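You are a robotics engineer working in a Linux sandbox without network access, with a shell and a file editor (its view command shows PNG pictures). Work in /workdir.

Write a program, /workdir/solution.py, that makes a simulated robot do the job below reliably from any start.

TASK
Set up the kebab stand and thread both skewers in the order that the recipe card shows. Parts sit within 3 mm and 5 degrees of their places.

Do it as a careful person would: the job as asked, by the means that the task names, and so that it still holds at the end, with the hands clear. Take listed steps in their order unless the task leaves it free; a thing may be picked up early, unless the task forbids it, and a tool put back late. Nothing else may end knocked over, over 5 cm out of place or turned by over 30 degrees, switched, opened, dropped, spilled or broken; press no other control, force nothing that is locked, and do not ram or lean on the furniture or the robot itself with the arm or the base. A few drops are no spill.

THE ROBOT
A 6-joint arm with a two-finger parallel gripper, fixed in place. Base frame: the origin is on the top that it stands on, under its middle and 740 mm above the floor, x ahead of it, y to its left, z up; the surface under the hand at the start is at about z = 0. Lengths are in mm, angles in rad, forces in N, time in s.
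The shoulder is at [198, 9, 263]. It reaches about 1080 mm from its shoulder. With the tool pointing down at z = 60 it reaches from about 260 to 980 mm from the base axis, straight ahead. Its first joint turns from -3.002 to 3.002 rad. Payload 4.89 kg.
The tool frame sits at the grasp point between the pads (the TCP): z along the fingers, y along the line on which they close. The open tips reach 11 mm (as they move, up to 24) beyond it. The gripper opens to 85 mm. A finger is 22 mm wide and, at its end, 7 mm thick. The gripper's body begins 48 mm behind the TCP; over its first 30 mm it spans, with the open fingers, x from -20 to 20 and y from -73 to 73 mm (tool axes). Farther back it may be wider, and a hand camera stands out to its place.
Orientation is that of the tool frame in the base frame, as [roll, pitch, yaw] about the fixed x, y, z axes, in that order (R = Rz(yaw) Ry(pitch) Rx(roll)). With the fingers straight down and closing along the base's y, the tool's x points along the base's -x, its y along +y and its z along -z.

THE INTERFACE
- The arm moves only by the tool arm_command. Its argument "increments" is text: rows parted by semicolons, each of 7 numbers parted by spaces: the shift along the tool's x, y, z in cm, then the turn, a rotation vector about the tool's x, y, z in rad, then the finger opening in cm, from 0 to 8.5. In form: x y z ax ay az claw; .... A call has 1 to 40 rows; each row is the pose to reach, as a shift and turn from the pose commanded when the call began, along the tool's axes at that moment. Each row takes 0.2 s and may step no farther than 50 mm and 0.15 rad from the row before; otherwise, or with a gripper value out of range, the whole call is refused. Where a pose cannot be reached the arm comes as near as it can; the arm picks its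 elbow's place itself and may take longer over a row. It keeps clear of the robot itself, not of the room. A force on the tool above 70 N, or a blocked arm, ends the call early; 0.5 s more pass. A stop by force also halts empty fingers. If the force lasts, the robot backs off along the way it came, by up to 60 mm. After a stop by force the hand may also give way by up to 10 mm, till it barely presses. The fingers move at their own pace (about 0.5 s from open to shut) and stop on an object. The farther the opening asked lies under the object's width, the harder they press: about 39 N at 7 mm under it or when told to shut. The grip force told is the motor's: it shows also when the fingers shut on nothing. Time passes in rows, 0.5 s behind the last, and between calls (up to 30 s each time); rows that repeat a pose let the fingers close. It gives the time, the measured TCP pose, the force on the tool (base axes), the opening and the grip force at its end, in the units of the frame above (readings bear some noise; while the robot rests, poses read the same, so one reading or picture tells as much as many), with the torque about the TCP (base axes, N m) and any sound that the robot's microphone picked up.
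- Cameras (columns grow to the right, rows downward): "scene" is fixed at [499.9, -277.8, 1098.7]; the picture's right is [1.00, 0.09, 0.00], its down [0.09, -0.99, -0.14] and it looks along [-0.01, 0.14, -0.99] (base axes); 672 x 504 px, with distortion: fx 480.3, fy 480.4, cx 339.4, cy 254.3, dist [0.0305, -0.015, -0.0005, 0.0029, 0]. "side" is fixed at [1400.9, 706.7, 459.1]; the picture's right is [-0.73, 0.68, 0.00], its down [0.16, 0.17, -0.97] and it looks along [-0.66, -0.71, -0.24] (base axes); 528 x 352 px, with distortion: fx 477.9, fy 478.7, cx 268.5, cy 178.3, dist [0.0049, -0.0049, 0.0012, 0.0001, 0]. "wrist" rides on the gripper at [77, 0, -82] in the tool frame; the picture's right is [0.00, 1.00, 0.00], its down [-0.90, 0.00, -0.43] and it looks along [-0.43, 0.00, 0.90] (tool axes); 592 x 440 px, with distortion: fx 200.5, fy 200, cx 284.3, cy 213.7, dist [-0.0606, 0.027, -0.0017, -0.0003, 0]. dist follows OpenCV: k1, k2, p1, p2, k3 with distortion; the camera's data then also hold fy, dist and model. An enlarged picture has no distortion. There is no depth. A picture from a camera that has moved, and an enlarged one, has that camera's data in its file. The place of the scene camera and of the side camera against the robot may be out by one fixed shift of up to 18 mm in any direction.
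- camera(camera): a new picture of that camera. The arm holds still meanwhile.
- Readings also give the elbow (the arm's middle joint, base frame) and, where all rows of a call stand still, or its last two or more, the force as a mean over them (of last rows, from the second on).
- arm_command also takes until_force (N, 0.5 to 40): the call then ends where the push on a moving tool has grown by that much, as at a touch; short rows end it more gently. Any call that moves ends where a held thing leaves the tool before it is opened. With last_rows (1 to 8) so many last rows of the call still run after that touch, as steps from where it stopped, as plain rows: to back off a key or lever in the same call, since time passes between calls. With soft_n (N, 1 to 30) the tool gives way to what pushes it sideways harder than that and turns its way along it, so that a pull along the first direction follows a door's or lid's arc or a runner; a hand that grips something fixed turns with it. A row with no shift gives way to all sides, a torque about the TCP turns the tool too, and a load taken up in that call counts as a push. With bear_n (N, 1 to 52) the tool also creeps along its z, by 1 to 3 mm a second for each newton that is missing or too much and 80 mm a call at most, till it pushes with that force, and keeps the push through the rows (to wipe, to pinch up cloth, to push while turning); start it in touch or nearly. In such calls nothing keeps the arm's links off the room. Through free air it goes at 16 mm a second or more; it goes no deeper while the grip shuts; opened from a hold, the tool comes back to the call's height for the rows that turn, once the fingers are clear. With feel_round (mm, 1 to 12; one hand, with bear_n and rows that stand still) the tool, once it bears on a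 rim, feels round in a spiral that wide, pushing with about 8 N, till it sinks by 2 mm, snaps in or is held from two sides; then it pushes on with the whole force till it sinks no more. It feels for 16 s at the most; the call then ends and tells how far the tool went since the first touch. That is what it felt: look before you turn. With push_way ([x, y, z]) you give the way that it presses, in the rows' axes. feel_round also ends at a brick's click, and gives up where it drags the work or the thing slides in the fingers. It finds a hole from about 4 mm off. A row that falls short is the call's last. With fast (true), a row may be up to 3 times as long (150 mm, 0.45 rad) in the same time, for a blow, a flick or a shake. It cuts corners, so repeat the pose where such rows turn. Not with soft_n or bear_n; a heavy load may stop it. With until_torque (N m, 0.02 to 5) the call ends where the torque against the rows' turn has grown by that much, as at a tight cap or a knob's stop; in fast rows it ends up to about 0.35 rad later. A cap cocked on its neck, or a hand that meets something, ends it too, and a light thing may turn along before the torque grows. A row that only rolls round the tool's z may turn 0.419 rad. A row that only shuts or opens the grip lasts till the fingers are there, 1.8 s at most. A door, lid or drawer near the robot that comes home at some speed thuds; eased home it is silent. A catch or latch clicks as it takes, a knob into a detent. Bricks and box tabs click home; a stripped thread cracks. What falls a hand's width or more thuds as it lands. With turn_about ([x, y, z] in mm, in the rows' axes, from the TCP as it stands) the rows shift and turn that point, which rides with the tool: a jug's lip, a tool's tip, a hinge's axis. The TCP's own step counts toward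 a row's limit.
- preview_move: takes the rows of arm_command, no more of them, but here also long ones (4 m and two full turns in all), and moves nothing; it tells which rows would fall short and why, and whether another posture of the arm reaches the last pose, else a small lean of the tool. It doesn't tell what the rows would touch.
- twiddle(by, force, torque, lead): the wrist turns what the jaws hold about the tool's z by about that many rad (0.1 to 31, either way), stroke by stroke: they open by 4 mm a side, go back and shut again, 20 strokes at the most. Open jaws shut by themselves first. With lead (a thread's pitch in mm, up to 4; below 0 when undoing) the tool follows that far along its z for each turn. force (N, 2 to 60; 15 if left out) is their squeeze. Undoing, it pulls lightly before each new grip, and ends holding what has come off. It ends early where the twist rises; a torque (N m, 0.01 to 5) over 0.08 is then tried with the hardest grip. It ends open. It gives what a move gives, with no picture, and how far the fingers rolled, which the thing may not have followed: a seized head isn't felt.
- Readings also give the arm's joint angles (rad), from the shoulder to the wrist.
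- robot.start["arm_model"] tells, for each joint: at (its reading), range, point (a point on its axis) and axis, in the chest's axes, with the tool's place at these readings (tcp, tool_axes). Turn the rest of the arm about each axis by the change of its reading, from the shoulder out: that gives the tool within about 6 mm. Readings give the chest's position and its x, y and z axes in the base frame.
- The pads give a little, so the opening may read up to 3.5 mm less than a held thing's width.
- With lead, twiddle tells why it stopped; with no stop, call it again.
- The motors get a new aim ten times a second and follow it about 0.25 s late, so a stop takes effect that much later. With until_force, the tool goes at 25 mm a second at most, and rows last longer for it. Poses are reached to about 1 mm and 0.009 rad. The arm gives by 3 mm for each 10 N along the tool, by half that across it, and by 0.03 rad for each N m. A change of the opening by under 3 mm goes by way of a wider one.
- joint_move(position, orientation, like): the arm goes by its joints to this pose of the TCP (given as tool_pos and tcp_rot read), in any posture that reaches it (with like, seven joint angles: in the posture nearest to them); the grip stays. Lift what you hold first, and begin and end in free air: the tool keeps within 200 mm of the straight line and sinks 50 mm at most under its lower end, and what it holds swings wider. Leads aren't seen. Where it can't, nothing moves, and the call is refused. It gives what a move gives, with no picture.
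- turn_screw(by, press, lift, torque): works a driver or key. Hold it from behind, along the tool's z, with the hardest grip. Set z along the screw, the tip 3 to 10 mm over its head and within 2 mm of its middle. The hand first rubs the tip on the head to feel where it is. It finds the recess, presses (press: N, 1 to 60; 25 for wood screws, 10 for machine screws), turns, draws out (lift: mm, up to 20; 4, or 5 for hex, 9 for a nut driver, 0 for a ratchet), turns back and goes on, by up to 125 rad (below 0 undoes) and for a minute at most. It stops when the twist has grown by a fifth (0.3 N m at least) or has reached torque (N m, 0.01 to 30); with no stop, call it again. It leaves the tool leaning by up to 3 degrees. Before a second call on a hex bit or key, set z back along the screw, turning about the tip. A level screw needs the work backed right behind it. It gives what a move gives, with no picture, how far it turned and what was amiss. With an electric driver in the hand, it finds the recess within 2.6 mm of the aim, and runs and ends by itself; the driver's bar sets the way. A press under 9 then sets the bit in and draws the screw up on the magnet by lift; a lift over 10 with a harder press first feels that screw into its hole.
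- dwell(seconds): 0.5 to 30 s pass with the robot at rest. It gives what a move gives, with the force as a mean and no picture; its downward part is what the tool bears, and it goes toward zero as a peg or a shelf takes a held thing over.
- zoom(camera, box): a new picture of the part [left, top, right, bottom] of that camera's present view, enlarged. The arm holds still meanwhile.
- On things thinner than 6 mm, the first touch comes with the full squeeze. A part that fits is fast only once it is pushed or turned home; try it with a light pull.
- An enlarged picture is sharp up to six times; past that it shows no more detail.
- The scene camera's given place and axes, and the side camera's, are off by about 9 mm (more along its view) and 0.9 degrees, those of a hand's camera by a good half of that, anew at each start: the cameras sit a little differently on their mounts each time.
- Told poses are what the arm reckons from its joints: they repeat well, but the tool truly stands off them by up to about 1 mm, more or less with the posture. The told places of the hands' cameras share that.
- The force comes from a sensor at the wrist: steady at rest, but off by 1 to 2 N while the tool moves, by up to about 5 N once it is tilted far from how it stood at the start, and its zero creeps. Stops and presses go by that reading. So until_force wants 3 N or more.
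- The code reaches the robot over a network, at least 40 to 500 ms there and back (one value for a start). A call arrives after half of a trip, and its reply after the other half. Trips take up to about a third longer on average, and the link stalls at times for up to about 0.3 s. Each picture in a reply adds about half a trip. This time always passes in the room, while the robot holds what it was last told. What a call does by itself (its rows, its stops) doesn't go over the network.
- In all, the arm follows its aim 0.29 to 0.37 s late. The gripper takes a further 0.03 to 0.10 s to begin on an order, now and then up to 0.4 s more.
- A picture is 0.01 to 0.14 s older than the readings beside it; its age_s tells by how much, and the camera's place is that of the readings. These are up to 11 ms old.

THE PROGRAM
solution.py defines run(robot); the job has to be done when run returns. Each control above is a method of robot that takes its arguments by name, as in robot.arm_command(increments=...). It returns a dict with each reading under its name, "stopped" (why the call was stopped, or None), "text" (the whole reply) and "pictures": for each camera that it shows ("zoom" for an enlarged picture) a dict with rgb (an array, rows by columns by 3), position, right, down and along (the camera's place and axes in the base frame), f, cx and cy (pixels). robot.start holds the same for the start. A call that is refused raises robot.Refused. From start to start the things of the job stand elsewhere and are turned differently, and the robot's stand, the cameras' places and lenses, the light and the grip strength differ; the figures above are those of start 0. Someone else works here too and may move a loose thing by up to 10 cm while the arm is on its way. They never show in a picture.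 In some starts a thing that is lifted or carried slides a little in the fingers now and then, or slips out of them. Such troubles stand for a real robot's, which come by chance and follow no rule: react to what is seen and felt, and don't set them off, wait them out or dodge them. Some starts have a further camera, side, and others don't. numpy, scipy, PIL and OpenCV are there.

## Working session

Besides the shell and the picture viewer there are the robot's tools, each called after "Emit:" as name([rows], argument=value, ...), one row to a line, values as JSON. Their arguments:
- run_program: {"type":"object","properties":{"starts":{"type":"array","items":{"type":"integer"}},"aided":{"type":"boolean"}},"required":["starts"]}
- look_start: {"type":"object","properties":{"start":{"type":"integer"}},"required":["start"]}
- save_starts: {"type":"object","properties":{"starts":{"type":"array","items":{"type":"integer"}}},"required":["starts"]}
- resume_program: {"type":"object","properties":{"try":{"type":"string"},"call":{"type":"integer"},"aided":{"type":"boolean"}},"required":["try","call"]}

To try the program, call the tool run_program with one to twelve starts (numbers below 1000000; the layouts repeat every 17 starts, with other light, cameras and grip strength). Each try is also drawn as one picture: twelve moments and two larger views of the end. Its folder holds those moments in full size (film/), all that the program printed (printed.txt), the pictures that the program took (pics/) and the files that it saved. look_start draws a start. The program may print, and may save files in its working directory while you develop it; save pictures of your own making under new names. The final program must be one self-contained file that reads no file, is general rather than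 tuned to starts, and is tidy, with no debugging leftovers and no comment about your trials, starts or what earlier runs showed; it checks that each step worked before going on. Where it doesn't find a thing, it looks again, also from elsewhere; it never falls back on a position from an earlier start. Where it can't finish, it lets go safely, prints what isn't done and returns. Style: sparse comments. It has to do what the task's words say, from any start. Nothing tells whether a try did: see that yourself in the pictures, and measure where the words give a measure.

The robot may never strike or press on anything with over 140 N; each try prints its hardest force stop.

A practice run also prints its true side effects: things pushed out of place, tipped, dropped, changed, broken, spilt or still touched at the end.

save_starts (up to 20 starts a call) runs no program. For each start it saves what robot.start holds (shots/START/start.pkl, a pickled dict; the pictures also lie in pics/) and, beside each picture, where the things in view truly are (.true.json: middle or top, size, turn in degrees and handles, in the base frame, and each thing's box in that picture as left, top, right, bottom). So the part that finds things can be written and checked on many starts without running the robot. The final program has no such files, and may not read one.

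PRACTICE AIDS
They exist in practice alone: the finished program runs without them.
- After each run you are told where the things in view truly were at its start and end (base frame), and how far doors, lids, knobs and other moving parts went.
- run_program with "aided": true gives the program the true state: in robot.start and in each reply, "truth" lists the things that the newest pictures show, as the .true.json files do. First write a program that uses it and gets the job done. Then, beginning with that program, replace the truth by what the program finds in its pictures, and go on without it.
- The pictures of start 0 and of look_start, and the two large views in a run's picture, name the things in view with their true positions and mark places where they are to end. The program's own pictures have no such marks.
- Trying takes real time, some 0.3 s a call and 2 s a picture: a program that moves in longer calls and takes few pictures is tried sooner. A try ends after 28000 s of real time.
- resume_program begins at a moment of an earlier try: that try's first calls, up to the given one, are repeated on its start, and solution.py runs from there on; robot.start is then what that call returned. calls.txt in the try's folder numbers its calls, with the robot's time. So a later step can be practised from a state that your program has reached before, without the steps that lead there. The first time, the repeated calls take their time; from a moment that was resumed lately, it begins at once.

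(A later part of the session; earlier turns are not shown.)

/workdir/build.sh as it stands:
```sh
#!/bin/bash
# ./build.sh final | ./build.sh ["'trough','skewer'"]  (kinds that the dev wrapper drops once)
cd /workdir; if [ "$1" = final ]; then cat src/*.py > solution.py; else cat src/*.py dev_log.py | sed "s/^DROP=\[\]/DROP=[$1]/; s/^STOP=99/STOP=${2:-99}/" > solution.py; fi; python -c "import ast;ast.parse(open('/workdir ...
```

Emit:
run_program(starts=[16,19,24,30,31,32], aided=true)

```text
start 16: the program ran to its end; ended at 131 s after 71 calls; force stops 0; side effects: none; picture: runs/031_start16/film.png
truly, at the start (base frame, mm): iron kebab stand middle [492.0, -189.0, 18.0], turned -73.0 degrees; drip trough middle [320.0, -190.0, 9.0], turned -119.0 degrees; steel skewer middle [194.0, -181.0, 77.0], turned 152.0 degrees; baby potato middle [641.0, -149.0, 24.0], turned 33.0 degrees; shallot chunk middle [834.0, -167.0, 12.0], turned 174.0 degrees; zucchini round middle [829.0, -257.0, 10.0], turned -68.0 degrees; cherry tomato middle [539.0, -359.0, 14.0], turned -52.0 degrees; steel skewer middle [156.0, -251.0, 77.0], turned 152.0 degrees; baby potato middle [751.0, -297.0, 24.0], turned -61.0 degrees; shallot chunk middle [744.0, -461.0, 12.0], turned 163.0 degrees; zucchini round middle [739.0, -547.0, 10.0], turned -44.0 degrees; cherry tomato middle [870.0, -316.0, 14.0], turned 176.0 degrees
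truly, at the end (base frame, mm): iron kebab stand middle [464.0, -94.0, 18.0], turned -73.0 degrees; drip trough middle [465.0, -94.0, 21.0], turned -73.0 degrees; steel skewer middle [194.0, -181.0, 77.0], turned 152.0 degrees; baby potato middle [641.0, -149.0, 24.0], turned 33.0 degrees; shallot chunk middle [834.0, -167.0, 12.0], turned 174.0 degrees; zucchini round middle [829.0, -257.0, 10.0], turned -68.0 degrees; cherry tomato middle [539.0, -359.0, 14.0], turned -52.0 degrees; steel skewer middle [156.0, -251.0, 77.0], turned 152.0 degrees; baby potato middle [751.0, -297.0, 24.0], turned -61.0 degrees; shallot chunk middle [744.0, -461.0, 12.0], turned 163.0 degrees; zucchini round middle [739.0, -547.0, 10.0], turned -44.0 degrees; cherry tomato middle [870.0, -316.0, 14.0], turned 176.0 degrees; white prep board middle [699.0, -261.0, 5.0], turned -178.0 degrees; skewer holder middle [175.0, -216.0, 13.0], turned 152.0 degrees
   dev drop trough row 1 of 11 at [ 320.4 -191.5  101.6]
trough: it slipped from the fingers
dev stop
Not done: skewer, skewer, potato, potato, shallot, shallot, zucchini, zucchini, tomato, tomato
real 119 calls 71

start 19: the program ran to its end; ended at 133 s after 69 calls; force stops 0; side effects: none; picture: runs/031_start19/film.png
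truly, at the start (base frame, mm): iron kebab stand middle [473.0, -275.0, 18.0], turned 1.0 degrees; drip trough middle [244.0, -347.0, 9.0], turned 105.0 degrees; steel skewer middle [180.0, -118.0, 77.0], turned -154.0 degrees; baby potato middle [583.0, -381.0, 14.0], turned 89.0 degrees; shallot chunk middle [647.0, -387.0, 22.0], turned -27.0 degrees; zucchini round middle [737.0, -462.0, 10.0], turned -157.0 degrees; cherry tomato middle [867.0, -257.0, 14.0], turned 13.0 degrees; steel skewer middle [215.0, -190.0, 77.0], turned -154.0 degrees; baby potato middle [388.0, -398.0, 14.0], turned -120.0 degrees; shallot chunk middle [574.0, -142.0, 12.0], turned -140.0 degrees; zucchini round middle [315.0, -131.0, 10.0], turned 26.0 degrees; cherry tomato middle [408.0, -126.0, 14.0], turned 178.0 degrees; kebab recipe card middle [475.0, -566.0, 133.0], turned 177.0 degrees; skewer holder middle [198.0, -154.0, 13.0], turned -154.0 degrees
truly, at the end (base frame, mm): iron kebab stand middle [473.0, -275.0, 18.0], turned 1.0 degrees; drip trough middle [473.0, -275.0, 21.0], turned -180.0 degrees; steel skewer middle [180.0, -118.0, 77.0], turned -154.0 degrees; baby potato middle [583.0, -381.0, 14.0], turned 89.0 degrees; shallot chunk middle [647.0, -387.0, 22.0], turned -27.0 degrees; zucchini round middle [737.0, -462.0, 10.0], turned -157.0 degrees; cherry tomato middle [867.0, -257.0, 14.0], turned 13.0 degrees; steel skewer middle [215.0, -190.0, 77.0], turned -154.0 degrees; baby potato middle [390.0, -397.0, 14.0], turned -121.0 degrees; shallot chunk middle [574.0, -142.0, 12.0], turned -140.0 degrees; zucchini round middle [315.0, -131.0, 10.0], turned 26.0 degrees; cherry tomato middle [408.0, -126.0, 14.0], turned 178.0 degrees; kebab recipe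 card middle [475.0, -566.0, 133.0], turned 177.0 degrees; white prep board middle [720.0, -290.0, 5.0], turned -180.0 degrees; skewer holder middle [198.0, -154.0, 13.0], turned -154.0 degrees
   dev drop trough row 5 of 15 at [ 309.6 -341.8  132. ]
trough: it slipped from the fingers
dev stop
Not done: skewer, skewer, potato, potato, shallot, shallot, zucchini, zucchini, tomato, tomato
real 121 calls 69

start 24: the program ran to its end; ended at 139 s after 71 calls; force stops 0; side effects: none; picture: runs/031_start24/film.png
truly, at the start (base frame, mm): iron kebab stand middle [499.0, -240.0, 18.0], turned 24.0 degrees; drip trough middle [301.0, -229.0, 9.0], turned -81.0 degrees; steel skewer middle [175.0, -123.0, 77.0], turned -180.0 degrees; baby potato middle [671.0, -54.0, 14.0], turned -119.0 degrees; shallot chunk middle [803.0, -185.0, 22.0], turned -9.0 degrees; zucchini round middle [444.0, -375.0, 10.0], turned 144.0 degrees; cherry tomato middle [876.0, -446.0, 14.0], turned 35.0 degrees; steel skewer middle [175.0, -203.0, 77.0], turned -180.0 degrees; baby potato middle [347.0, -382.0, 14.0], turned 80.0 degrees; shallot chunk middle [549.0, -31.0, 12.0], turned 111.0 degrees; zucchini round middle [672.0, -374.0, 20.0], turned 56.0 degrees; cherry tomato middle [543.0, -389.0, 14.0], turned -172.0 degrees; white prep board middle [720.0, -290.0, 5.0], turned -180.0 degrees; kebab recipe card middle [530.0, -555.0, 133.0], turned -179.0 degrees; skewer holder middle [175.0, -163.0, 13.0], turned -180.0 degrees
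truly, at the end (base frame, mm): iron kebab stand middle [499.0, -240.0, 18.0], turned 24.0 degrees; drip trough middle [499.0, -240.0, 21.0], turned 24.0 degrees; steel skewer middle [175.0, -123.0, 77.0], turned -180.0 degrees; baby potato middle [671.0, -54.0, 14.0], turned -119.0 degrees; shallot chunk middle [803.0, -185.0, 22.0], turned -9.0 degrees; zucchini round middle [444.0, -375.0, 10.0], turned 144.0 degrees; cherry tomato middle [876.0, -446.0, 14.0], turned 35.0 degrees; steel skewer middle [175.0, -203.0, 77.0], turned -180.0 degrees; baby potato middle [347.0, -382.0, 14.0], turned 80.0 degrees; shallot chunk middle [549.0, -31.0, 12.0], turned 111.0 degrees; zucchini round middle [672.0, -374.0, 20.0], turned 56.0 degrees; cherry tomato middle [543.0, -389.0, 14.0], turned -172.0 degrees; white prep board middle [720.0, -290.0, 5.0], turned -180.0 degrees; kebab recipe card middle [530.0, -555.0, 133.0], turned -179.0 degrees; skewer holder middle [175.0, -163.0, 13.0], turned -180.0 degrees
   dev drop trough row 16 of 19 at [ 483.4 -244.8  132.5]
trough: it slipped from the fingers
 #49 sits trough FAIL 0.24/280 moved [-0.9  0.3 -0.2] lean 0 err [-14.7  -3.6  24.9] tilt 0 
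dev stop
Not done: skewer, skewer, potato, potato, shallot, shallot, zucchini, zucchini, tomato, tomato
real 128 calls 71

start 30: the program ran to its end; ended at 104 s after 46 calls; force stops 0; side effects: none; picture: runs/031_start30/film.png
truly, at the start (base frame, mm): iron kebab stand middle [477.0, -128.0, 18.0], turned -113.0 degrees; drip trough middle [297.0, -280.0, 9.0], turned -83.0 degrees; steel skewer middle [169.0, -147.0, 77.0], turned -155.0 degrees; baby potato middle [731.0, -307.0, 24.0], turned 120.0 degrees; shallot chunk middle [897.0, -308.0, 12.0], turned 38.0 degrees; zucchini round middle [445.0, -375.0, 10.0], turned -137.0 degrees; cherry tomato middle [544.0, -386.0, 14.0], turned -24.0 degrees; steel skewer middle [202.0, -220.0, 77.0], turned -155.0 degrees; baby potato middle [399.0, -281.0, 14.0], turned -97.0 degrees; shallot chunk middle [552.0, -328.0, 12.0], turned -170.0 degrees; zucchini round middle [629.0, -241.0, 20.0], turned 62.0 degrees; cherry tomato middle [730.0, -36.0, 14.0], turned -58.0 degrees; kebab recipe card middle [499.0, -573.0, 133.0], turned 179.0 degrees; skewer holder middle [186.0, -184.0, 13.0], turned -155.0 degrees; white prep board middle [711.0, -301.0, 5.0], turned -177.0 degrees
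truly, at the end (base frame, mm): iron kebab stand middle [477.0, -128.0, 18.0], turned -113.0 degrees; drip trough middle [476.0, -128.0, 21.0], turned -112.0 degrees; steel skewer middle [169.0, -147.0, 77.0], turned -155.0 degrees; baby potato middle [731.0, -307.0, 24.0], turned 120.0 degrees; shallot chunk middle [897.0, -308.0, 12.0], turned 38.0 degrees; zucchini round middle [445.0, -375.0, 10.0], turned -137.0 degrees; cherry tomato middle [544.0, -386.0, 14.0], turned -24.0 degrees; steel skewer middle [202.0, -220.0, 77.0], turned -155.0 degrees; baby potato middle [399.0, -281.0, 14.0], turned -97.0 degrees; shallot chunk middle [552.0, -328.0, 12.0], turned -170.0 degrees; zucchini round middle [629.0, -241.0, 20.0], turned 62.0 degrees; cherry tomato middle [730.0, -36.0, 14.0], turned -58.0 degrees; skewer holder middle [186.0, -184.0, 13.0], turned -155.0 degrees; white prep board middle [711.0, -301.0, 5.0], turned -177.0 degrees; kebab recipe card middle [499.0, -573.0, 133.0], turned 179.0 degrees
   dev drop trough row 10 of 11 at [ 478.3 -128.4   96.1]
trough: it slipped from the fingers
dev stop
Not done: skewer, skewer, potato, potato, shallot, shallot, zucchini, zucchini, tomato, tomato
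real 88 calls 46

start 31: the program ran to its end; ended at 126 s after 70 calls; force stops 0; side effects: none; picture: runs/031_start31/film.png
truly, at the start (base frame, mm): iron kebab stand middle [453.0, -279.0, 18.0], turned 175.0 degrees; drip trough middle [277.0, -267.0, 9.0], turned -101.0 degrees; steel skewer middle [141.0, -359.0, 77.0], turned -156.0 degrees; baby potato middle [759.0, -526.0, 14.0], turned -147.0 degrees; shallot chunk middle [677.0, -330.0, 22.0], turned 63.0 degrees; zucchini round middle [591.0, -397.0, 10.0], turned 69.0 degrees; cherry tomato middle [473.0, -137.0, 14.0], turned 162.0 degrees; steel skewer middle [173.0, -432.0, 77.0], turned -156.0 degrees; baby potato middle [372.0, -399.0, 14.0], turned 31.0 degrees; shallot chunk middle [726.0, -107.0, 12.0], turned 143.0 degrees; zucchini round middle [475.0, -421.0, 10.0], turned -22.0 degrees; cherry tomato middle [826.0, -341.0, 14.0], turned -100.0 degrees; white prep board middle [720.0, -290.0, 5.0], turned -180.0 degrees; kebab recipe card middle [488.0, -569.0, 133.0], turned 178.0 degrees
truly, at the end (base frame, mm): iron kebab stand middle [453.0, -279.0, 18.0], turned 175.0 degrees; drip trough middle [453.0, -280.0, 21.0], turned -5.0 degrees; steel skewer middle [141.0, -359.0, 77.0], turned -156.0 degrees; baby potato middle [759.0, -526.0, 14.0], turned -147.0 degrees; shallot chunk middle [677.0, -330.0, 22.0], turned 63.0 degrees; zucchini round middle [591.0, -397.0, 10.0], turned 69.0 degrees; cherry tomato middle [473.0, -137.0, 14.0], turned 162.0 degrees; steel skewer middle [173.0, -432.0, 77.0], turned -156.0 degrees; baby potato middle [372.0, -399.0, 14.0], turned 31.0 degrees; shallot chunk middle [726.0, -107.0, 12.0], turned 143.0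 degrees; zucchini round middle [475.0, -421.0, 10.0], turned -22.0 degrees; cherry tomato middle [826.0, -341.0, 14.0], turned -100.0 degrees; kebab recipe card middle [488.0, -569.0, 133.0], turned 178.0 degrees; white prep board middle [720.0, -290.0, 5.0], turned -180.0 degrees; skewer holder middle [157.0, -395.0, 13.0], turned -156.0 degrees
   dev drop trough row 10 of 18 at [ 372.5 -286.5  134.3]
trough: it slipped from the fingers
 #48 sits trough FAIL 0.32/280 moved [ 2.3 -1.1  0.4] lean 1 err [-87.9  -6.   11.1] tilt 25 
 #51 inspect trough ok 0.50/280 moved [ 3.7  6.9 -7.8] lean 33 err [ 1.7 -0.2 -0.4] tilt 25 
 #61 inspect_load trough ok 0.77/217 moved [-0.4  0.2 -0.6] lean 24 err [-0.1  1.4 -0.7] tilt 25 grip 58.0 30.9N
dev stop
Not done: skewer, skewer, potato, potato, shallot, shallot, zucchini, zucchini, tomato, tomato
real 124 calls 70

start 32: the program ran to its end; ended at 175 s after 95 calls; force stops 0; side effects: none; picture: runs/031_start32/film.png
truly, at the start (base frame, mm): iron kebab stand middle [288.0, 510.0, 18.0], turned -90.0 degrees; drip trough middle [362.0, 72.0, 9.0], turned 171.0 degrees; steel skewer middle [120.0, 205.0, 77.0], turned -99.0 degrees; baby potato middle [106.0, 428.0, 14.0], turned 175.0 degrees; shallot chunk middle [91.0, 818.0, 12.0], turned -48.0 degrees; zucchini round middle [379.0, 666.0, 20.0], turned 83.0 degrees; cherry tomato middle [291.0, 844.0, 14.0], turned -11.0 degrees; steel skewer middle [199.0, 193.0, 77.0], turned -99.0 degrees; baby potato middle [217.0, 830.0, 14.0], turned 18.0 degrees; shallot chunk middle [131.0, 584.0, 12.0], turned -32.0 degrees; zucchini round middle [382.0, 579.0, 10.0], turned -124.0 degrees; cherry tomato middle [400.0, 430.0, 14.0], turned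 -24.0 degrees; skewer holder middle [159.0, 199.0, 13.0], turned -99.0 degrees; kebab recipe card middle [555.0, 522.0, 133.0], turned -89.0 degrees
truly, at the end (base frame, mm): iron kebab stand middle [288.0, 510.0, 18.0], turned -89.0 degrees; drip trough middle [289.0, 510.0, 21.0], turned -90.0 degrees; steel skewer middle [120.0, 205.0, 77.0], turned -99.0 degrees; baby potato middle [106.0, 428.0, 14.0], turned 175.0 degrees; shallot chunk middle [91.0, 818.0, 12.0], turned -48.0 degrees; zucchini round middle [379.0, 666.0, 20.0], turned 83.0 degrees; cherry tomato middle [291.0, 844.0, 14.0], turned -11.0 degrees; steel skewer middle [199.0, 193.0, 77.0], turned -99.0 degrees; baby potato middle [217.0, 830.0, 14.0], turned 18.0 degrees; shallot chunk middle [131.0, 584.0, 12.0], turned -32.0 degrees; zucchini round middle [382.0, 579.0, 10.0], turned -124.0 degrees; cherry tomato middle [400.0, 430.0, 14.0], turned -24.0 degrees; kebab recipe card middle [555.0, 522.0, 133.0], turned -89.0 degrees; white prep board middle [290.0, 720.0, 5.0], turned -90.0 degrees; skewer holder middle [159.0, 199.0, 13.0], turned -99.0 degrees
 #30 inspect trough ok 0.80/280 moved [-19.9   2.6   0.2] lean 0 err [ 0.2 -0.1  0.3] tilt 0 
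 #37 inspect trough FAIL 0.33/157 moved [ 0.  -9.1 -4.9] lean 41 err [ 79.   48.9 -25.5] tilt 0 
trough: it is not between the fingers
 #42 inspect trough FAIL 0.31/244 moved [-0.6 -9.6 -1.2] lean 45 err [ 60.9  51.4 -28.8] tilt 0 
trough: it is not where it was
   dev drop trough row 22 of 22 at [289.2 510.6  70. ]
trough: it slipped from the fingers
 #71 inspect trough FAIL 0.52/211 moved [-10.2 -42.   32. ] lean 49 err [ 13.1  59.3 -32.6] tilt 23 
trough: it is not where it was
 #86 inspect_load trough ok 0.76/222 moved [-0.2  0.  -0.3] lean 22 err [ 1.1 -0.2 -0.4] tilt 23 grip 58.1 22.9N
dev stop
Not done: skewer, skewer, potato, potato, shallot, shallot, zucchini, zucchini, tomato, tomato
real 173 calls 95
```

```bash
cd /workdir; ./build.sh
```

```text
1710 solution.py
```

Emit:
run_program(starts=[51,52,53,54,55,56,57,58,59,60,62,63], aided=true)

```text
start 51: the program ran to its end; ended at 440 s after 219 calls; force stops 0; side effects: none; picture: runs/032_start51/film.png
truly, at the start (base frame, mm): iron kebab stand middle [378.0, -369.0, 18.0], turned -180.0 degrees; drip trough middle [419.0, -119.0, 9.0], turned 148.0 degrees; steel skewer middle [211.0, -201.0, 77.0], turned 162.0 degrees; baby potato middle [491.0, -268.0, 14.0], turned -2.0 degrees; shallot chunk middle [829.0, -252.0, 12.0], turned 125.0 degrees; zucchini round middle [772.0, -512.0, 10.0], turned 134.0 degrees; cherry tomato middle [549.0, -146.0, 14.0], turned -85.0 degrees; steel skewer middle [186.0, -277.0, 77.0], turned 162.0 degrees; baby potato middle [713.0, -134.0, 17.0], turned -60.0 degrees; shallot chunk middle [573.0, -32.0, 12.0], turned -95.0 degrees; zucchini round middle [556.0, -292.0, 10.0], turned 19.0 degrees; cherry tomato middle [831.0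, -178.0, 14.0], turned -179.0 degrees; kebab recipe card middle [500.0, -552.0, 133.0], turned -179.0 degrees; skewer holder middle [199.0, -239.0, 13.0], turned 162.0 degrees
truly, at the end (base frame, mm): iron kebab stand middle [378.0, -369.0, 18.0], turned -180.0 degrees; drip trough middle [378.0, -369.0, 21.0], turned -180.0 degrees; steel skewer middle [429.0, -369.0, 87.0], turned -69.0 degrees; baby potato middle [328.0, -369.0, 53.0], turned -32.0 degrees; shallot chunk middle [429.0, -369.0, 79.0], turned 73.0 degrees; zucchini round middle [429.0, -369.0, 101.0], turned 54.0 degrees; cherry tomato middle [329.0, -369.0, 125.0], turned -130.0 degrees; steel skewer middle [328.0, -369.0, 87.0], turned -179.0 degrees; baby potato middle [429.0, -369.0, 53.0], turned -146.0 degrees; shallot chunk middle [329.0, -369.0, 79.0], turned -160.0 degrees; zucchini round middle [328.0, -369.0, 101.0], turned -8.0 degrees; cherry tomato middle [428.0, -369.0, 125.0], turned 144.0 degrees; kebab recipe card middle [500.0, -552.0, 133.0], turned -179.0 degrees; white prep board middle [670.0, -290.0, 5.0], turned 180.0 degrees; skewer holder middle [199.0, -239.0, 13.0], turned 162.0 degrees
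 #106 inspect_load potato ok 0.71/73 moved [-1.   1.3 -1.8] lean 15 err [-0.7 -1.2  1.5] tilt 17 grip 37.6 11.0N
real 834 calls 219

start 52: the program ran to its end; ended at 452 s after 229 calls; force stops 0; side effects: none; picture: runs/032_start52/film.png
truly, at the start (base frame, mm): iron kebab stand middle [338.0, -308.0, 18.0], turned -91.0 degrees; drip trough middle [218.0, -257.0, 9.0], turned -106.0 degrees; steel skewer middle [98.0, -374.0, 77.0], turned -168.0 degrees; baby potato middle [727.0, -106.0, 14.0], turned 36.0 degrees; shallot chunk middle [762.0, -412.0, 12.0], turned 123.0 degrees; zucchini round middle [687.0, -418.0, 20.0], turned -16.0 degrees; cherry tomato middle [438.0, -397.0, 14.0], turned 170.0 degrees; steel skewer middle [115.0, -452.0, 77.0], turned -168.0 degrees; baby potato middle [611.0, -411.0, 24.0], turned 16.0 degrees; shallot chunk middle [637.0, -266.0, 22.0], turned 125.0 degrees; zucchini round middle [460.0, -169.0, 10.0], turned 6.0 degrees; cherry tomato middle [539.0, -236.0, 24.0], turned 87.0 degrees; kebab recipe card middle [414.0, -577.0, 133.0], turned -180.0 degrees; skewer holder middle [106.0, -413.0, 13.0], turned -168.0 degrees; white prep board middle [611.0, -289.0, 5.0], turned -177.0 degrees
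truly, at the end (base frame, mm): iron kebab stand middle [338.0, -308.0, 18.0], turned -91.0 degrees; drip trough middle [339.0, -308.0, 21.0], turned -91.0 degrees; steel skewer middle [339.0, -259.0, 87.0], turned 121.0 degrees; baby potato middle [340.0, -259.0, 53.0], turned 11.0 degrees; shallot chunk middle [340.0, -259.0, 79.0], turned 88.0 degrees; zucchini round middle [338.0, -358.0, 101.0], turned -37.0 degrees; cherry tomato middle [338.0, -359.0, 125.0], turned 167.0 degrees; steel skewer middle [337.0, -359.0, 87.0], turned -124.0 degrees; baby potato middle [337.0, -359.0, 53.0], turned -6.0 degrees; shallot chunk middle [338.0, -358.0, 79.0], turned 108.0 degrees; zucchini round middle [339.0, -259.0, 101.0], turned -12.0 degrees; cherry tomato middle [339.0, -258.0, 125.0], turned 47.0 degrees; kebab recipe card middle [414.0, -577.0, 133.0], turned -180.0 degrees; skewer holder middle [106.0, -413.0, 13.0], turned -168.0 degrees; white prep board middle [611.0, -289.0, 5.0], turned -177.0 degrees
 #80 inspect potato FAIL 0.06/84 moved [-2.   7.3 -0. ] lean 0 err [43.8 31.5  0. ] tilt 0 
potato: it is not where it was
 #203 inspect_load tomato ok 0.86/67 moved [ 0.2  0.  -7.4] lean 2 err [-1.  2. -2.] tilt 5 grip 28.8 14.0N
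real 886 calls 229

start 53: the program ran to its end; ended at 544 s after 255 calls; force stops 0; side effects: none; picture: runs/032_start53/film.png
truly, at the start (base frame, mm): iron kebab stand middle [473.0, -275.0, 18.0], turned 1.0 degrees; drip trough middle [244.0, -347.0, 9.0], turned 105.0 degrees; steel skewer middle [180.0, -118.0, 77.0], turned -154.0 degrees; baby potato middle [583.0, -381.0, 14.0], turned 89.0 degrees; shallot chunk middle [647.0, -387.0, 22.0], turned -27.0 degrees; zucchini round middle [737.0, -462.0, 10.0], turned -157.0 degrees; cherry tomato middle [867.0, -257.0, 14.0], turned 13.0 degrees; steel skewer middle [215.0, -190.0, 77.0], turned -154.0 degrees; baby potato middle [388.0, -398.0, 14.0], turned -120.0 degrees; shallot chunk middle [574.0, -142.0, 12.0], turned -140.0 degrees; zucchini round middle [315.0, -131.0, 10.0], turned 26.0 degrees; cherry tomato middle [408.0, -126.0, 14.0], turned 178.0 degrees; kebab recipe card middle [475.0, -566.0, 133.0], turned 177.0 degrees; white prep board middle [720.0, -290.0, 5.0], turned 180.0 degrees; skewer holder middle [198.0, -154.0, 13.0], turned -154.0 degrees
truly, at the end (base frame, mm): iron kebab stand middle [473.0, -275.0, 18.0], turned 1.0 degrees; drip trough middle [473.0, -275.0, 21.0], turned -179.0 degrees; steel skewer middle [523.0, -274.0, 87.0], turned -79.0 degrees; baby potato middle [523.0, -275.0, 53.0], turned 106.0 degrees; shallot chunk middle [523.0, -274.0, 79.0], turned -27.0 degrees; zucchini round middle [523.0, -274.0, 101.0], turned -177.0 degrees; cherry tomato middle [523.0, -274.0, 125.0], turned 11.0 degrees; steel skewer middle [423.0, -275.0, 87.0], turned 107.0 degrees; baby potato middle [424.0, -274.0, 53.0], turned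 -101.0 degrees; shallot chunk middle [424.0, -274.0, 79.0], turned -164.0 degrees; zucchini round middle [423.0, -275.0, 101.0], turned 118.0 degrees; cherry tomato middle [423.0, -275.0, 125.0], turned 162.0 degrees; white prep board middle [720.0, -290.0, 5.0], turned 180.0 degrees; kebab recipe card middle [475.0, -566.0, 133.0], turned 177.0 degrees; skewer holder middle [198.0, -154.0, 13.0], turned -154.0 degrees
real 919 calls 255

start 54: the program ran to its end; ended at 521 s after 231 calls; force stops 0; side effects: none; picture: runs/032_start54/film.png
truly, at the start (base frame, mm): iron kebab stand middle [345.0, -308.0, 18.0], turned -47.0 degrees; drip trough middle [321.0, -105.0, 9.0], turned -144.0 degrees; steel skewer middle [261.0, 47.0, 77.0], turned 164.0 degrees; baby potato middle [532.0, -288.0, 14.0], turned -8.0 degrees; shallot chunk middle [400.0, -171.0, 12.0], turned 148.0 degrees; zucchini round middle [797.0, -346.0, 10.0], turned 149.0 degrees; cherry tomato middle [597.0, -540.0, 24.0], turned 66.0 degrees; steel skewer middle [239.0, -30.0, 77.0], turned 164.0 degrees; baby potato middle [741.0, -305.0, 14.0], turned -160.0 degrees; shallot chunk middle [425.0, -432.0, 12.0], turned 23.0 degrees; zucchini round middle [479.0, -85.0, 10.0], turned -121.0 degrees; cherry tomato middle [553.0, -633.0, 14.0], turned -152.0 degrees; white prep board middle [587.0, -431.0, 5.0], turned 135.0 degrees
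truly, at the end (base frame, mm): iron kebab stand middle [345.0, -308.0, 18.0], turned -47.0 degrees; drip trough middle [345.0, -308.0, 21.0], turned 133.0 degrees; steel skewer middle [311.0, -272.0, 87.0], turned -160.0 degrees; baby potato middle [379.0, -344.0, 53.0], turned -30.0 degrees; shallot chunk middle [379.0, -345.0, 79.0], turned 116.0 degrees; zucchini round middle [311.0, -272.0, 101.0], turned 92.0 degrees; cherry tomato middle [379.0, -344.0, 125.0], turned 62.0 degrees; steel skewer middle [379.0, -344.0, 87.0], turned -133.0 degrees; baby potato middle [311.0, -272.0, 53.0], turned -115.0 degrees; shallot chunk middle [312.0, -272.0, 79.0], turned 16.0 degrees; zucchini round middle [378.0, -344.0, 101.0], turned -148.0 degrees; cherry tomato middle [311.0, -271.0, 125.0], turned 153.0 degrees; kebab recipe card middle [310.0, -559.0, 133.0], turned 135.0 degrees; skewer holder middle [250.0, 8.0, 13.0], turned 164.0 degrees; white prep board middle [587.0, -431.0, 5.0], turned 135.0 degrees
 #29 inspect trough FAIL 0.27/134 moved [ 2.8  5.6 -2.3] lean 36 err [  1.5  27.7 -28.6] tilt 0 
trough: it is not between the fingers
 #35 inspect trough FAIL 0.15/266 moved [-0.6  1.6  3.7] lean 51 err [ 39.8  59.7 -33.1] tilt 0 
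trough: it is not where it was
real 939 calls 231

start 55: the program ran to its end; ended at 445 s after 227 calls; force stops 0; side effects: none; picture: runs/032_start55/film.png
truly, at the start (base frame, mm): iron kebab stand middle [341.0, -365.0, 18.0], turned -3.0 degrees; drip trough middle [496.0, -147.0, 9.0], turned 62.0 degrees; steel skewer middle [278.0, -175.0, 77.0], turned 164.0 degrees; baby potato middle [827.0, -441.0, 24.0], turned -53.0 degrees; shallot chunk middle [757.0, -15.0, 12.0], turned -30.0 degrees; zucchini round middle [541.0, -337.0, 10.0], turned 0.0 degrees; cherry tomato middle [721.0, -210.0, 24.0], turned 7.0 degrees; steel skewer middle [256.0, -251.0, 77.0], turned 164.0 degrees; baby potato middle [615.0, -258.0, 14.0], turned -6.0 degrees; shallot chunk middle [622.0, -340.0, 12.0], turned -136.0 degrees; zucchini round middle [844.0, -271.0, 16.0], turned 42.0 degrees; cherry tomato middle [481.0, -323.0, 14.0], turned -108.0 degrees; white prep board middle [744.0, -305.0, 5.0], turned 179.0 degrees; skewer holder middle [267.0, -213.0, 13.0], turned 164.0 degrees
truly, at the end (base frame, mm): iron kebab stand middle [341.0, -365.0, 18.0], turned -3.0 degrees; drip trough middle [341.0, -364.0, 21.0], turned -3.0 degrees; steel skewer middle [391.0, -367.0, 87.0], turned 82.0 degrees; baby potato middle [391.0, -368.0, 53.0], turned 80.0 degrees; shallot chunk middle [392.0, -368.0, 79.0], turned -88.0 degrees; zucchini round middle [290.0, -363.0, 101.0], turned -32.0 degrees; cherry tomato middle [391.0, -367.0, 125.0], turned -32.0 degrees; steel skewer middle [291.0, -362.0, 87.0], turned 173.0 degrees; baby potato middle [290.0, -363.0, 53.0], turned -15.0 degrees; shallot chunk middle [291.0, -361.0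, 79.0], turned -172.0 degrees; zucchini round middle [391.0, -367.0, 101.0], turned -150.0 degrees; cherry tomato middle [291.0, -362.0, 125.0], turned -141.0 degrees; kebab recipe card middle [406.0, -552.0, 133.0], turned -177.0 degrees; skewer holder middle [267.0, -213.0, 13.0], turned 164.0 degrees; white prep board middle [744.0, -305.0, 5.0], turned 179.0 degrees
 #180 inspect_load zucchini ok 0.89/115 moved [ 0.6  0.1 -1. ] lean 20 err [-0.4 -1.2 -0.8] tilt 19 grip 38.8 11.5N
real 847 calls 227

start 56: the program ran to its end; ended at 458 s after 237 calls; force stops 0; side effects: none; picture: runs/032_start56/film.png
truly, at the start (base frame, mm): iron kebab stand middle [496.0, -137.0, 18.0], turned -88.0 degrees; drip trough middle [295.0, -109.0, 9.0], turned -84.0 degrees; steel skewer middle [201.0, -140.0, 77.0], turned 156.0 degrees; baby potato middle [532.0, -306.0, 14.0], turned -65.0 degrees; shallot chunk middle [763.0, -403.0, 12.0], turned 180.0 degrees; zucchini round middle [891.0, -235.0, 10.0], turned -58.0 degrees; cherry tomato middle [840.0, -383.0, 14.0], turned -85.0 degrees; steel skewer middle [168.0, -213.0, 77.0], turned 156.0 degrees; baby potato middle [317.0, -282.0, 14.0], turned -27.0 degrees; shallot chunk middle [836.0, -174.0, 12.0], turned 87.0 degrees; zucchini round middle [731.0, -214.0, 20.0], turned -22.0 degrees; cherry tomato middle [468.0, -286.0, 14.0], turned 167.0 degrees; kebab recipe card middle [445.0, -452.0, 133.0], turned 180.0 degrees; skewer holder middle [185.0, -177.0, 13.0], turned 156.0 degrees
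truly, at the end (base frame, mm): iron kebab stand middle [496.0, -138.0, 18.0], turned -88.0 degrees; drip trough middle [496.0, -138.0, 21.0], turned -88.0 degrees; steel skewer middle [498.0, -188.0, 87.0], turned -12.0 degrees; baby potato middle [494.0, -89.0, 53.0], turned -40.0 degrees; shallot chunk middle [494.0, -89.0, 79.0], turned 66.0 degrees; zucchini round middle [494.0, -88.0, 101.0], turned -55.0 degrees; cherry tomato middle [494.0, -88.0, 125.0], turned 162.0 degrees; steel skewer middle [494.0, -88.0, 87.0], turned 11.0 degrees; baby potato middle [498.0, -187.0, 53.0], turned 2.0 degrees; shallot chunk middle [498.0, -187.0, 79.0], turned 71.0 degrees; zucchini round middle [499.0, -187.0, 101.0], turned -30.0 degrees; cherry tomato middle [498.0, -187.0, 125.0], turned -180.0 degrees; white prep board middle [720.0, -190.0, 5.0], turned -180.0 degrees; kebab recipe card middle [445.0, -452.0, 133.0], turned 180.0 degrees; skewer holder middle [185.0, -177.0, 13.0], turned 156.0 degrees
 #105 inspect potato FAIL 0.06/64 moved [-0.9 -2.1 -0. ] lean 0 err [60.3 -9.3  0. ] tilt 0 
potato: it is not where it was
 #108 inspect potato FAIL 0.07/67 moved [0.4 0.9 0. ] lean 0 err [36.6 -5.9 -0. ] tilt 0 
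potato: it is not where it was
 #194 inspect_load zucchini ok 0.87/101 moved [-0.2 -0.1 -4.5] lean 1 err [ 0.2 -0.8 -0.1] tilt 1 grip 36.0 11.8N
real 909 calls 237

start 57: the program ran to its end; ended at 555 s after 242 calls; force stops 0; side effects: none; picture: runs/032_start57/film.png
truly, at the start (base frame, mm): iron kebab stand middle [434.0, -168.0, 18.0], turned -30.0 degrees; drip trough middle [262.0, -349.0, 9.0], turned -93.0 degrees; steel skewer middle [175.0, -170.0, 77.0], turned 173.0 degrees; baby potato middle [806.0, -361.0, 14.0], turned -91.0 degrees; shallot chunk middle [680.0, 0.0, 12.0], turned 69.0 degrees; zucchini round middle [530.0, -388.0, 10.0], turned -163.0 degrees; cherry tomato middle [647.0, -543.0, 14.0], turned -172.0 degrees; steel skewer middle [165.0, -249.0, 77.0], turned 173.0 degrees; baby potato middle [648.0, -193.0, 24.0], turned 113.0 degrees; shallot chunk middle [674.0, -276.0, 22.0], turned 152.0 degrees; zucchini round middle [831.0, -213.0, 10.0], turned -127.0 degrees; cherry tomato middle [809.0, -420.0, 14.0], turned 125.0 degrees; skewer holder middle [170.0, -209.0, 13.0], turned 173.0 degrees; white prep board middle [670.0, -290.0, 5.0], turned -180.0 degrees; kebab recipe card middle [360.0, -570.0, 133.0], turned -180.0 degrees
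truly, at the end (base frame, mm): iron kebab stand middle [448.0, -101.0, 18.0], turned -30.0 degrees; drip trough middle [448.0, -101.0, 21.0], turned -30.0 degrees; steel skewer middle [405.0, -76.0, 87.0], turned 23.0 degrees; baby potato middle [405.0, -76.0, 53.0], turned -142.0 degrees; shallot chunk middle [405.0, -76.0, 79.0], turned 31.0 degrees; zucchini round middle [491.0, -127.0, 101.0], turned -137.0 degrees; cherry tomato middle [405.0, -77.0, 125.0], turned 116.0 degrees; steel skewer middle [491.0, -126.0, 87.0], turned 32.0 degrees; baby potato middle [490.0, -126.0, 53.0], turned 115.0 degrees; shallot chunk middle [490.0, -126.0, 79.0], turned 160.0 degrees; zucchini round middle [405.0, -77.0, 101.0], turned -87.0 degrees; cherry tomato middle [491.0, -127.0, 125.0], turned 94.0 degrees; skewer holder middle [170.0, -210.0, 13.0], turned 173.0 degrees; white prep board middle [670.0, -290.0, 5.0], turned 180.0 degrees
real 967 calls 242

start 58: the program ran to its end; ended at 469 s after 245 calls; force stops 0; side effects: none; picture: runs/032_start58/film.png
truly, at the start (base frame, mm): iron kebab stand middle [499.0, -240.0, 18.0], turned 24.0 degrees; drip trough middle [301.0, -229.0, 9.0], turned -81.0 degrees; steel skewer middle [175.0, -123.0, 77.0], turned -180.0 degrees; baby potato middle [671.0, -54.0, 14.0], turned -119.0 degrees; shallot chunk middle [803.0, -185.0, 22.0], turned -9.0 degrees; zucchini round middle [444.0, -375.0, 10.0], turned 144.0 degrees; cherry tomato middle [876.0, -446.0, 14.0], turned 35.0 degrees; steel skewer middle [175.0, -203.0, 77.0], turned -180.0 degrees; baby potato middle [347.0, -382.0, 14.0], turned 80.0 degrees; shallot chunk middle [549.0, -31.0, 12.0], turned 111.0 degrees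; zucchini round middle [672.0, -374.0, 20.0], turned 56.0 degrees; cherry tomato middle [543.0, -389.0, 14.0], turned -172.0 degrees
truly, at the end (base frame, mm): iron kebab stand middle [499.0, -240.0, 18.0], turned 24.0 degrees; drip trough middle [499.0, -241.0, 21.0], turned 24.0 degrees; steel skewer middle [544.0, -219.0, 87.0], turned 25.0 degrees; baby potato middle [544.0, -219.0, 53.0], turned -132.0 degrees; shallot chunk middle [544.0, -219.0, 79.0], turned -27.0 degrees; zucchini round middle [453.0, -261.0, 101.0], turned 148.0 degrees; cherry tomato middle [544.0, -219.0, 125.0], turned -159.0 degrees; steel skewer middle [454.0, -260.0, 87.0], turned -16.0 degrees; baby potato middle [454.0, -260.0, 53.0], turned 99.0 degrees; shallot chunk middle [454.0, -260.0, 79.0], turned 72.0 degrees; zucchini round middle [544.0, -219.0, 101.0], turned 47.0 degrees; cherry tomato middle [453.0, -261.0, 125.0], turned -158.0 degrees; white prep board middle [720.0, -290.0, 5.0], turned 180.0 degrees; kebab recipe card middle [530.0, -555.0, 133.0], turned -179.0 degrees; skewer holder middle [175.0, -164.0, 13.0], turned -180.0 degrees
 #31 inspect trough FAIL 0.17/119 moved [ 0.6 -0.3  8.8] lean 33 err [-25.5 -99.  -39.9] tilt 0 
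trough: it is not between the fingers
real 877 calls 245

start 59: the program ran to its end; ended at 428 s after 221 calls; force stops 0; side effects: none; picture: runs/032_start59/film.png
truly, at the start (base frame, mm): iron kebab stand middle [431.0, -278.0, 18.0], turned -2.0 degrees; drip trough middle [499.0, -22.0, 9.0], turned 127.0 degrees; steel skewer middle [206.0, -129.0, 77.0], turned -179.0 degrees; baby potato middle [744.0, -67.0, 24.0], turned -44.0 degrees; shallot chunk middle [839.0, -260.0, 12.0], turned 100.0 degrees; zucchini round middle [755.0, -387.0, 10.0], turned 170.0 degrees; cherry tomato middle [586.0, -258.0, 14.0], turned 176.0 degrees; steel skewer middle [207.0, -209.0, 77.0], turned -179.0 degrees; baby potato middle [832.0, -408.0, 14.0], turned -106.0 degrees; shallot chunk middle [676.0, -164.0, 22.0], turned 50.0 degrees; zucchini round middle [890.0, -102.0, 10.0], turned 177.0 degrees; cherry tomato middle [385.0, -149.0, 14.0], turned 3.0 degrees; white prep board middle [716.0, -171.0, 5.0], turned -180.0 degrees
truly, at the end (base frame, mm): iron kebab stand middle [431.0, -278.0, 18.0], turned -2.0 degrees; drip trough middle [432.0, -278.0, 21.0], turned 179.0 degrees; steel skewer middle [481.0, -279.0, 87.0], turned 37.0 degrees; baby potato middle [381.0, -276.0, 53.0], turned -88.0 degrees; shallot chunk middle [481.0, -279.0, 79.0], turned 88.0 degrees; zucchini round middle [382.0, -276.0, 101.0], turned 92.0 degrees; cherry tomato middle [481.0, -279.0, 125.0], turned 168.0 degrees; steel skewer middle [381.0, -276.0, 87.0], turned 69.0 degrees; baby potato middle [480.0, -279.0, 53.0], turned 145.0 degrees; shallot chunk middle [382.0, -277.0, 79.0], turned 16.0 degrees; zucchini round middle [481.0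, -279.0, 101.0], turned 132.0 degrees; cherry tomato middle [380.0, -276.0, 125.0], turned -20.0 degrees; kebab recipe card middle [486.0, -458.0, 133.0], turned -179.0 degrees; white prep board middle [716.0, -171.0, 5.0], turned -180.0 degrees; skewer holder middle [207.0, -170.0, 13.0], turned -179.0 degrees
 #108 inspect_load potato ok 0.54/71 moved [-0.2 -0.6  0. ] lean 1 err [ 0.1  0.1 -0.1] tilt 1 grip 36.4 12.5N
real 876 calls 221

start 60: the program ran to its end; ended at 447 s after 228 calls; force stops 0; side effects: none; picture: runs/032_start60/film.png
truly, at the start (base frame, mm): iron kebab stand middle [93.0, 430.0, 18.0], turned -68.0 degrees; drip trough middle [300.0, 480.0, 9.0], turned -96.0 degrees; steel skewer middle [233.0, 174.0, 77.0], turned -128.0 degrees; baby potato middle [156.0, 588.0, 14.0], turned 54.0 degrees; shallot chunk middle [65.0, 580.0, 12.0], turned -25.0 degrees; zucchini round middle [211.0, 889.0, 10.0], turned 80.0 degrees; cherry tomato middle [292.0, 864.0, 14.0], turned -73.0 degrees; steel skewer middle [296.0, 125.0, 77.0], turned -128.0 degrees; baby potato middle [426.0, 848.0, 14.0], turned 71.0 degrees; shallot chunk middle [581.0, 718.0, 12.0], turned 174.0 degrees; zucchini round middle [400.0, 557.0, 10.0], turned -48.0 degrees; cherry tomato middle [213.0, 480.0, 14.0], turned 3.0 degrees; skewer holder middle [265.0, 150.0, 13.0], turned -128.0 degrees
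truly, at the end (base frame, mm): iron kebab stand middle [93.0, 430.0, 18.0], turned -68.0 degrees; drip trough middle [93.0, 430.0, 21.0], turned -68.0 degrees; steel skewer middle [112.0, 384.0, 87.0], turned -166.0 degrees; baby potato middle [113.0, 383.0, 53.0], turned 92.0 degrees; shallot chunk middle [112.0, 384.0, 79.0], turned -33.0 degrees; zucchini round middle [74.0, 476.0, 101.0], turned 36.0 degrees; cherry tomato middle [74.0, 476.0, 125.0], turned -15.0 degrees; steel skewer middle [74.0, 476.0, 87.0], turned 162.0 degrees; baby potato middle [73.0, 476.0, 53.0], turned -115.0 degrees; shallot chunk middle [74.0, 475.0, 79.0], turned 113.0 degrees; zucchini round middle [112.0, 383.0, 101.0], turned -29.0 degrees; cherry tomato middle [113.0, 384.0, 125.0], turned 16.0 degrees; white prep board middle [290.0, 720.0, 5.0], turned -90.0 degrees
real 926 calls 228

start 62: the program ran to its end; ended at 511 s after 251 calls; force stops 0; side effects: none; picture: runs/032_start62/film.png
truly, at the start (base frame, mm): iron kebab stand middle [198.0, -496.0, 18.0], turned 71.0 degrees; drip trough middle [91.0, -392.0, 9.0], turned -140.0 degrees; steel skewer middle [-11.0, -290.0, 77.0], turned 98.0 degrees; baby potato middle [389.0, -846.0, 14.0], turned -139.0 degrees; shallot chunk middle [296.0, -701.0, 22.0], turned -85.0 degrees; zucchini round middle [267.0, -875.0, 18.0], turned 113.0 degrees; cherry tomato middle [304.0, -563.0, 15.0], turned -71.0 degrees; steel skewer middle [-90.0, -300.0, 77.0], turned 98.0 degrees; baby potato middle [42.0, -579.0, 14.0], turned -40.0 degrees; shallot chunk middle [478.0, -489.0, 12.0], turned -87.0 degrees; zucchini round middle [193.0, -754.0, 20.0], turned 15.0 degrees; cherry tomato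 middle [98.0, -678.0, 14.0], turned 121.0 degrees
truly, at the end (base frame, mm): iron kebab stand middle [198.0, -496.0, 18.0], turned 71.0 degrees; drip trough middle [199.0, -497.0, 21.0], turned -110.0 degrees; steel skewer middle [182.0, -543.0, 87.0], turned 168.0 degrees; baby potato middle [214.0, -449.0, 53.0], turned 65.0 degrees; shallot chunk middle [215.0, -448.0, 79.0], turned -70.0 degrees; zucchini round middle [215.0, -449.0, 101.0], turned -90.0 degrees; cherry tomato middle [182.0, -542.0, 125.0], turned -7.0 degrees; steel skewer middle [215.0, -449.0, 87.0], turned 149.0 degrees; baby potato middle [181.0, -543.0, 53.0], turned -21.0 degrees; shallot chunk middle [182.0, -542.0, 79.0], turned -133.0 degrees; zucchini round middle [181.0, -543.0, 101.0], turned -2.0 degrees; cherry tomato middle [215.0, -448.0, 125.0], turned 133.0 degrees; white prep board middle [293.0, -716.0, 5.0], turned 136.0 degrees; skewer holder middle [-50.0, -294.0, 13.0], turned 97.0 degrees; kebab recipe card middle [-54.0, -755.0, 133.0], turned 135.0 degrees
 #153 inspect shallot FAIL 0.02/132 moved [ 0.1 -0.3 -0. ] lean 0 err [-64.9 -30.5  -0. ] tilt 0 
shallot: it is not between the fingers
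 #158 inspect shallot FAIL 0.01/132 moved [-0.2  0.   0. ] lean 0 err [-64.6 -30.8  -0. ] tilt 0 
shallot: it is not where it was
 #204 inspect_load zucchini ok 0.89/120 moved [-0.4  0.  -0.7] lean 29 err [-0.9  0.3  0.6] tilt 30 grip 38.8 9.4N
 #216 inspect tomato ok 0.78/84 moved [0.6 0.7 2.4] lean 50 err [-1.1 -0.2 -0.9] tilt 50 
 #219 inspect tomato ok 0.73/84 moved [-0.9 -0.2  0.1] lean 50 err [-0.1  0.  -0.9] tilt 50 
 #223 inspect_load tomato ok 0.92/71 moved [ 0.  -0.1  0.5] lean 51 err [-0.5  0.1 -1.9] tilt 51 grip 30.1 12.8N
real 980 calls 251

start 63: the program ran to its end; ended at 434 s after 222 calls; force stops 0; side effects: none; picture: runs/032_start63/film.png
truly, at the start (base frame, mm): iron kebab stand middle [496.0, -131.0, 18.0], turned -163.0 degrees; drip trough middle [307.0, -292.0, 9.0], turned -89.0 degrees; steel skewer middle [169.0, -211.0, 77.0], turned -163.0 degrees; baby potato middle [888.0, -256.0, 14.0], turned 80.0 degrees; shallot chunk middle [760.0, -383.0, 22.0], turned -142.0 degrees; zucchini round middle [757.0, -486.0, 10.0], turned -57.0 degrees; cherry tomato middle [558.0, -261.0, 14.0], turned -127.0 degrees; steel skewer middle [192.0, -287.0, 77.0], turned -163.0 degrees; baby potato middle [493.0, -355.0, 14.0], turned -141.0 degrees; shallot chunk middle [446.0, -261.0, 12.0], turned -89.0 degrees; zucchini round middle [586.0, -333.0, 10.0], turned -94.0 degrees; cherry tomato middle [425.0, -322.0, 14.0], turned -28.0 degrees; kebab recipe card middle [480.0, -569.0, 133.0], turned -180.0 degrees; skewer holder middle [181.0, -249.0, 13.0], turned -163.0 degrees; white prep board middle [720.0, -290.0, 5.0], turned -180.0 degrees
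truly, at the end (base frame, mm): iron kebab stand middle [496.0, -131.0, 18.0], turned -163.0 degrees; drip trough middle [496.0, -131.0, 21.0], turned 18.0 degrees; steel skewer middle [543.0, -116.0, 87.0], turned 65.0 degrees; baby potato middle [543.0, -116.0, 53.0], turned 75.0 degrees; shallot chunk middle [543.0, -117.0, 79.0], turned -150.0 degrees; zucchini round middle [543.0, -116.0, 101.0], turned -40.0 degrees; cherry tomato middle [448.0, -146.0, 125.0], turned -125.0 degrees; steel skewer middle [448.0, -146.0, 87.0], turned -96.0 degrees; baby potato middle [448.0, -146.0, 53.0], turned -122.0 degrees; shallot chunk middle [447.0, -146.0, 79.0], turned -89.0 degrees; zucchini round middle [447.0, -146.0, 101.0], turned -98.0 degrees; cherry tomato middle [543.0, -116.0, 125.0], turned -10.0 degrees; white prep board middle [720.0, -290.0, 5.0], turned 180.0 degrees
real 829 calls 222
```

```bash
cd /workdir; cp -r src old/src_ctx7b; ./build.sh final; tail -20 solution.py
```

```text
1620 solution.py
        arm.load = None
        arm.grip(opening)
        thing.pose, thing.doubt = place, 6.0
        self.rise(HOVER)

    def finish(self):
        if self.still_held():
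            self.set_down()
        self.rise(max(260 - self.arm.pose[2, 3], 1))


def run(robot):
    job = Job(robot)
    for step in (job.do, job.finish):
        try:
            step()
        except (Trouble, robot.Refused) as trouble:
            print(trouble)
    if job.open:
        print('Not done:', ', '.join(seat.kind for seat in job.open))
```

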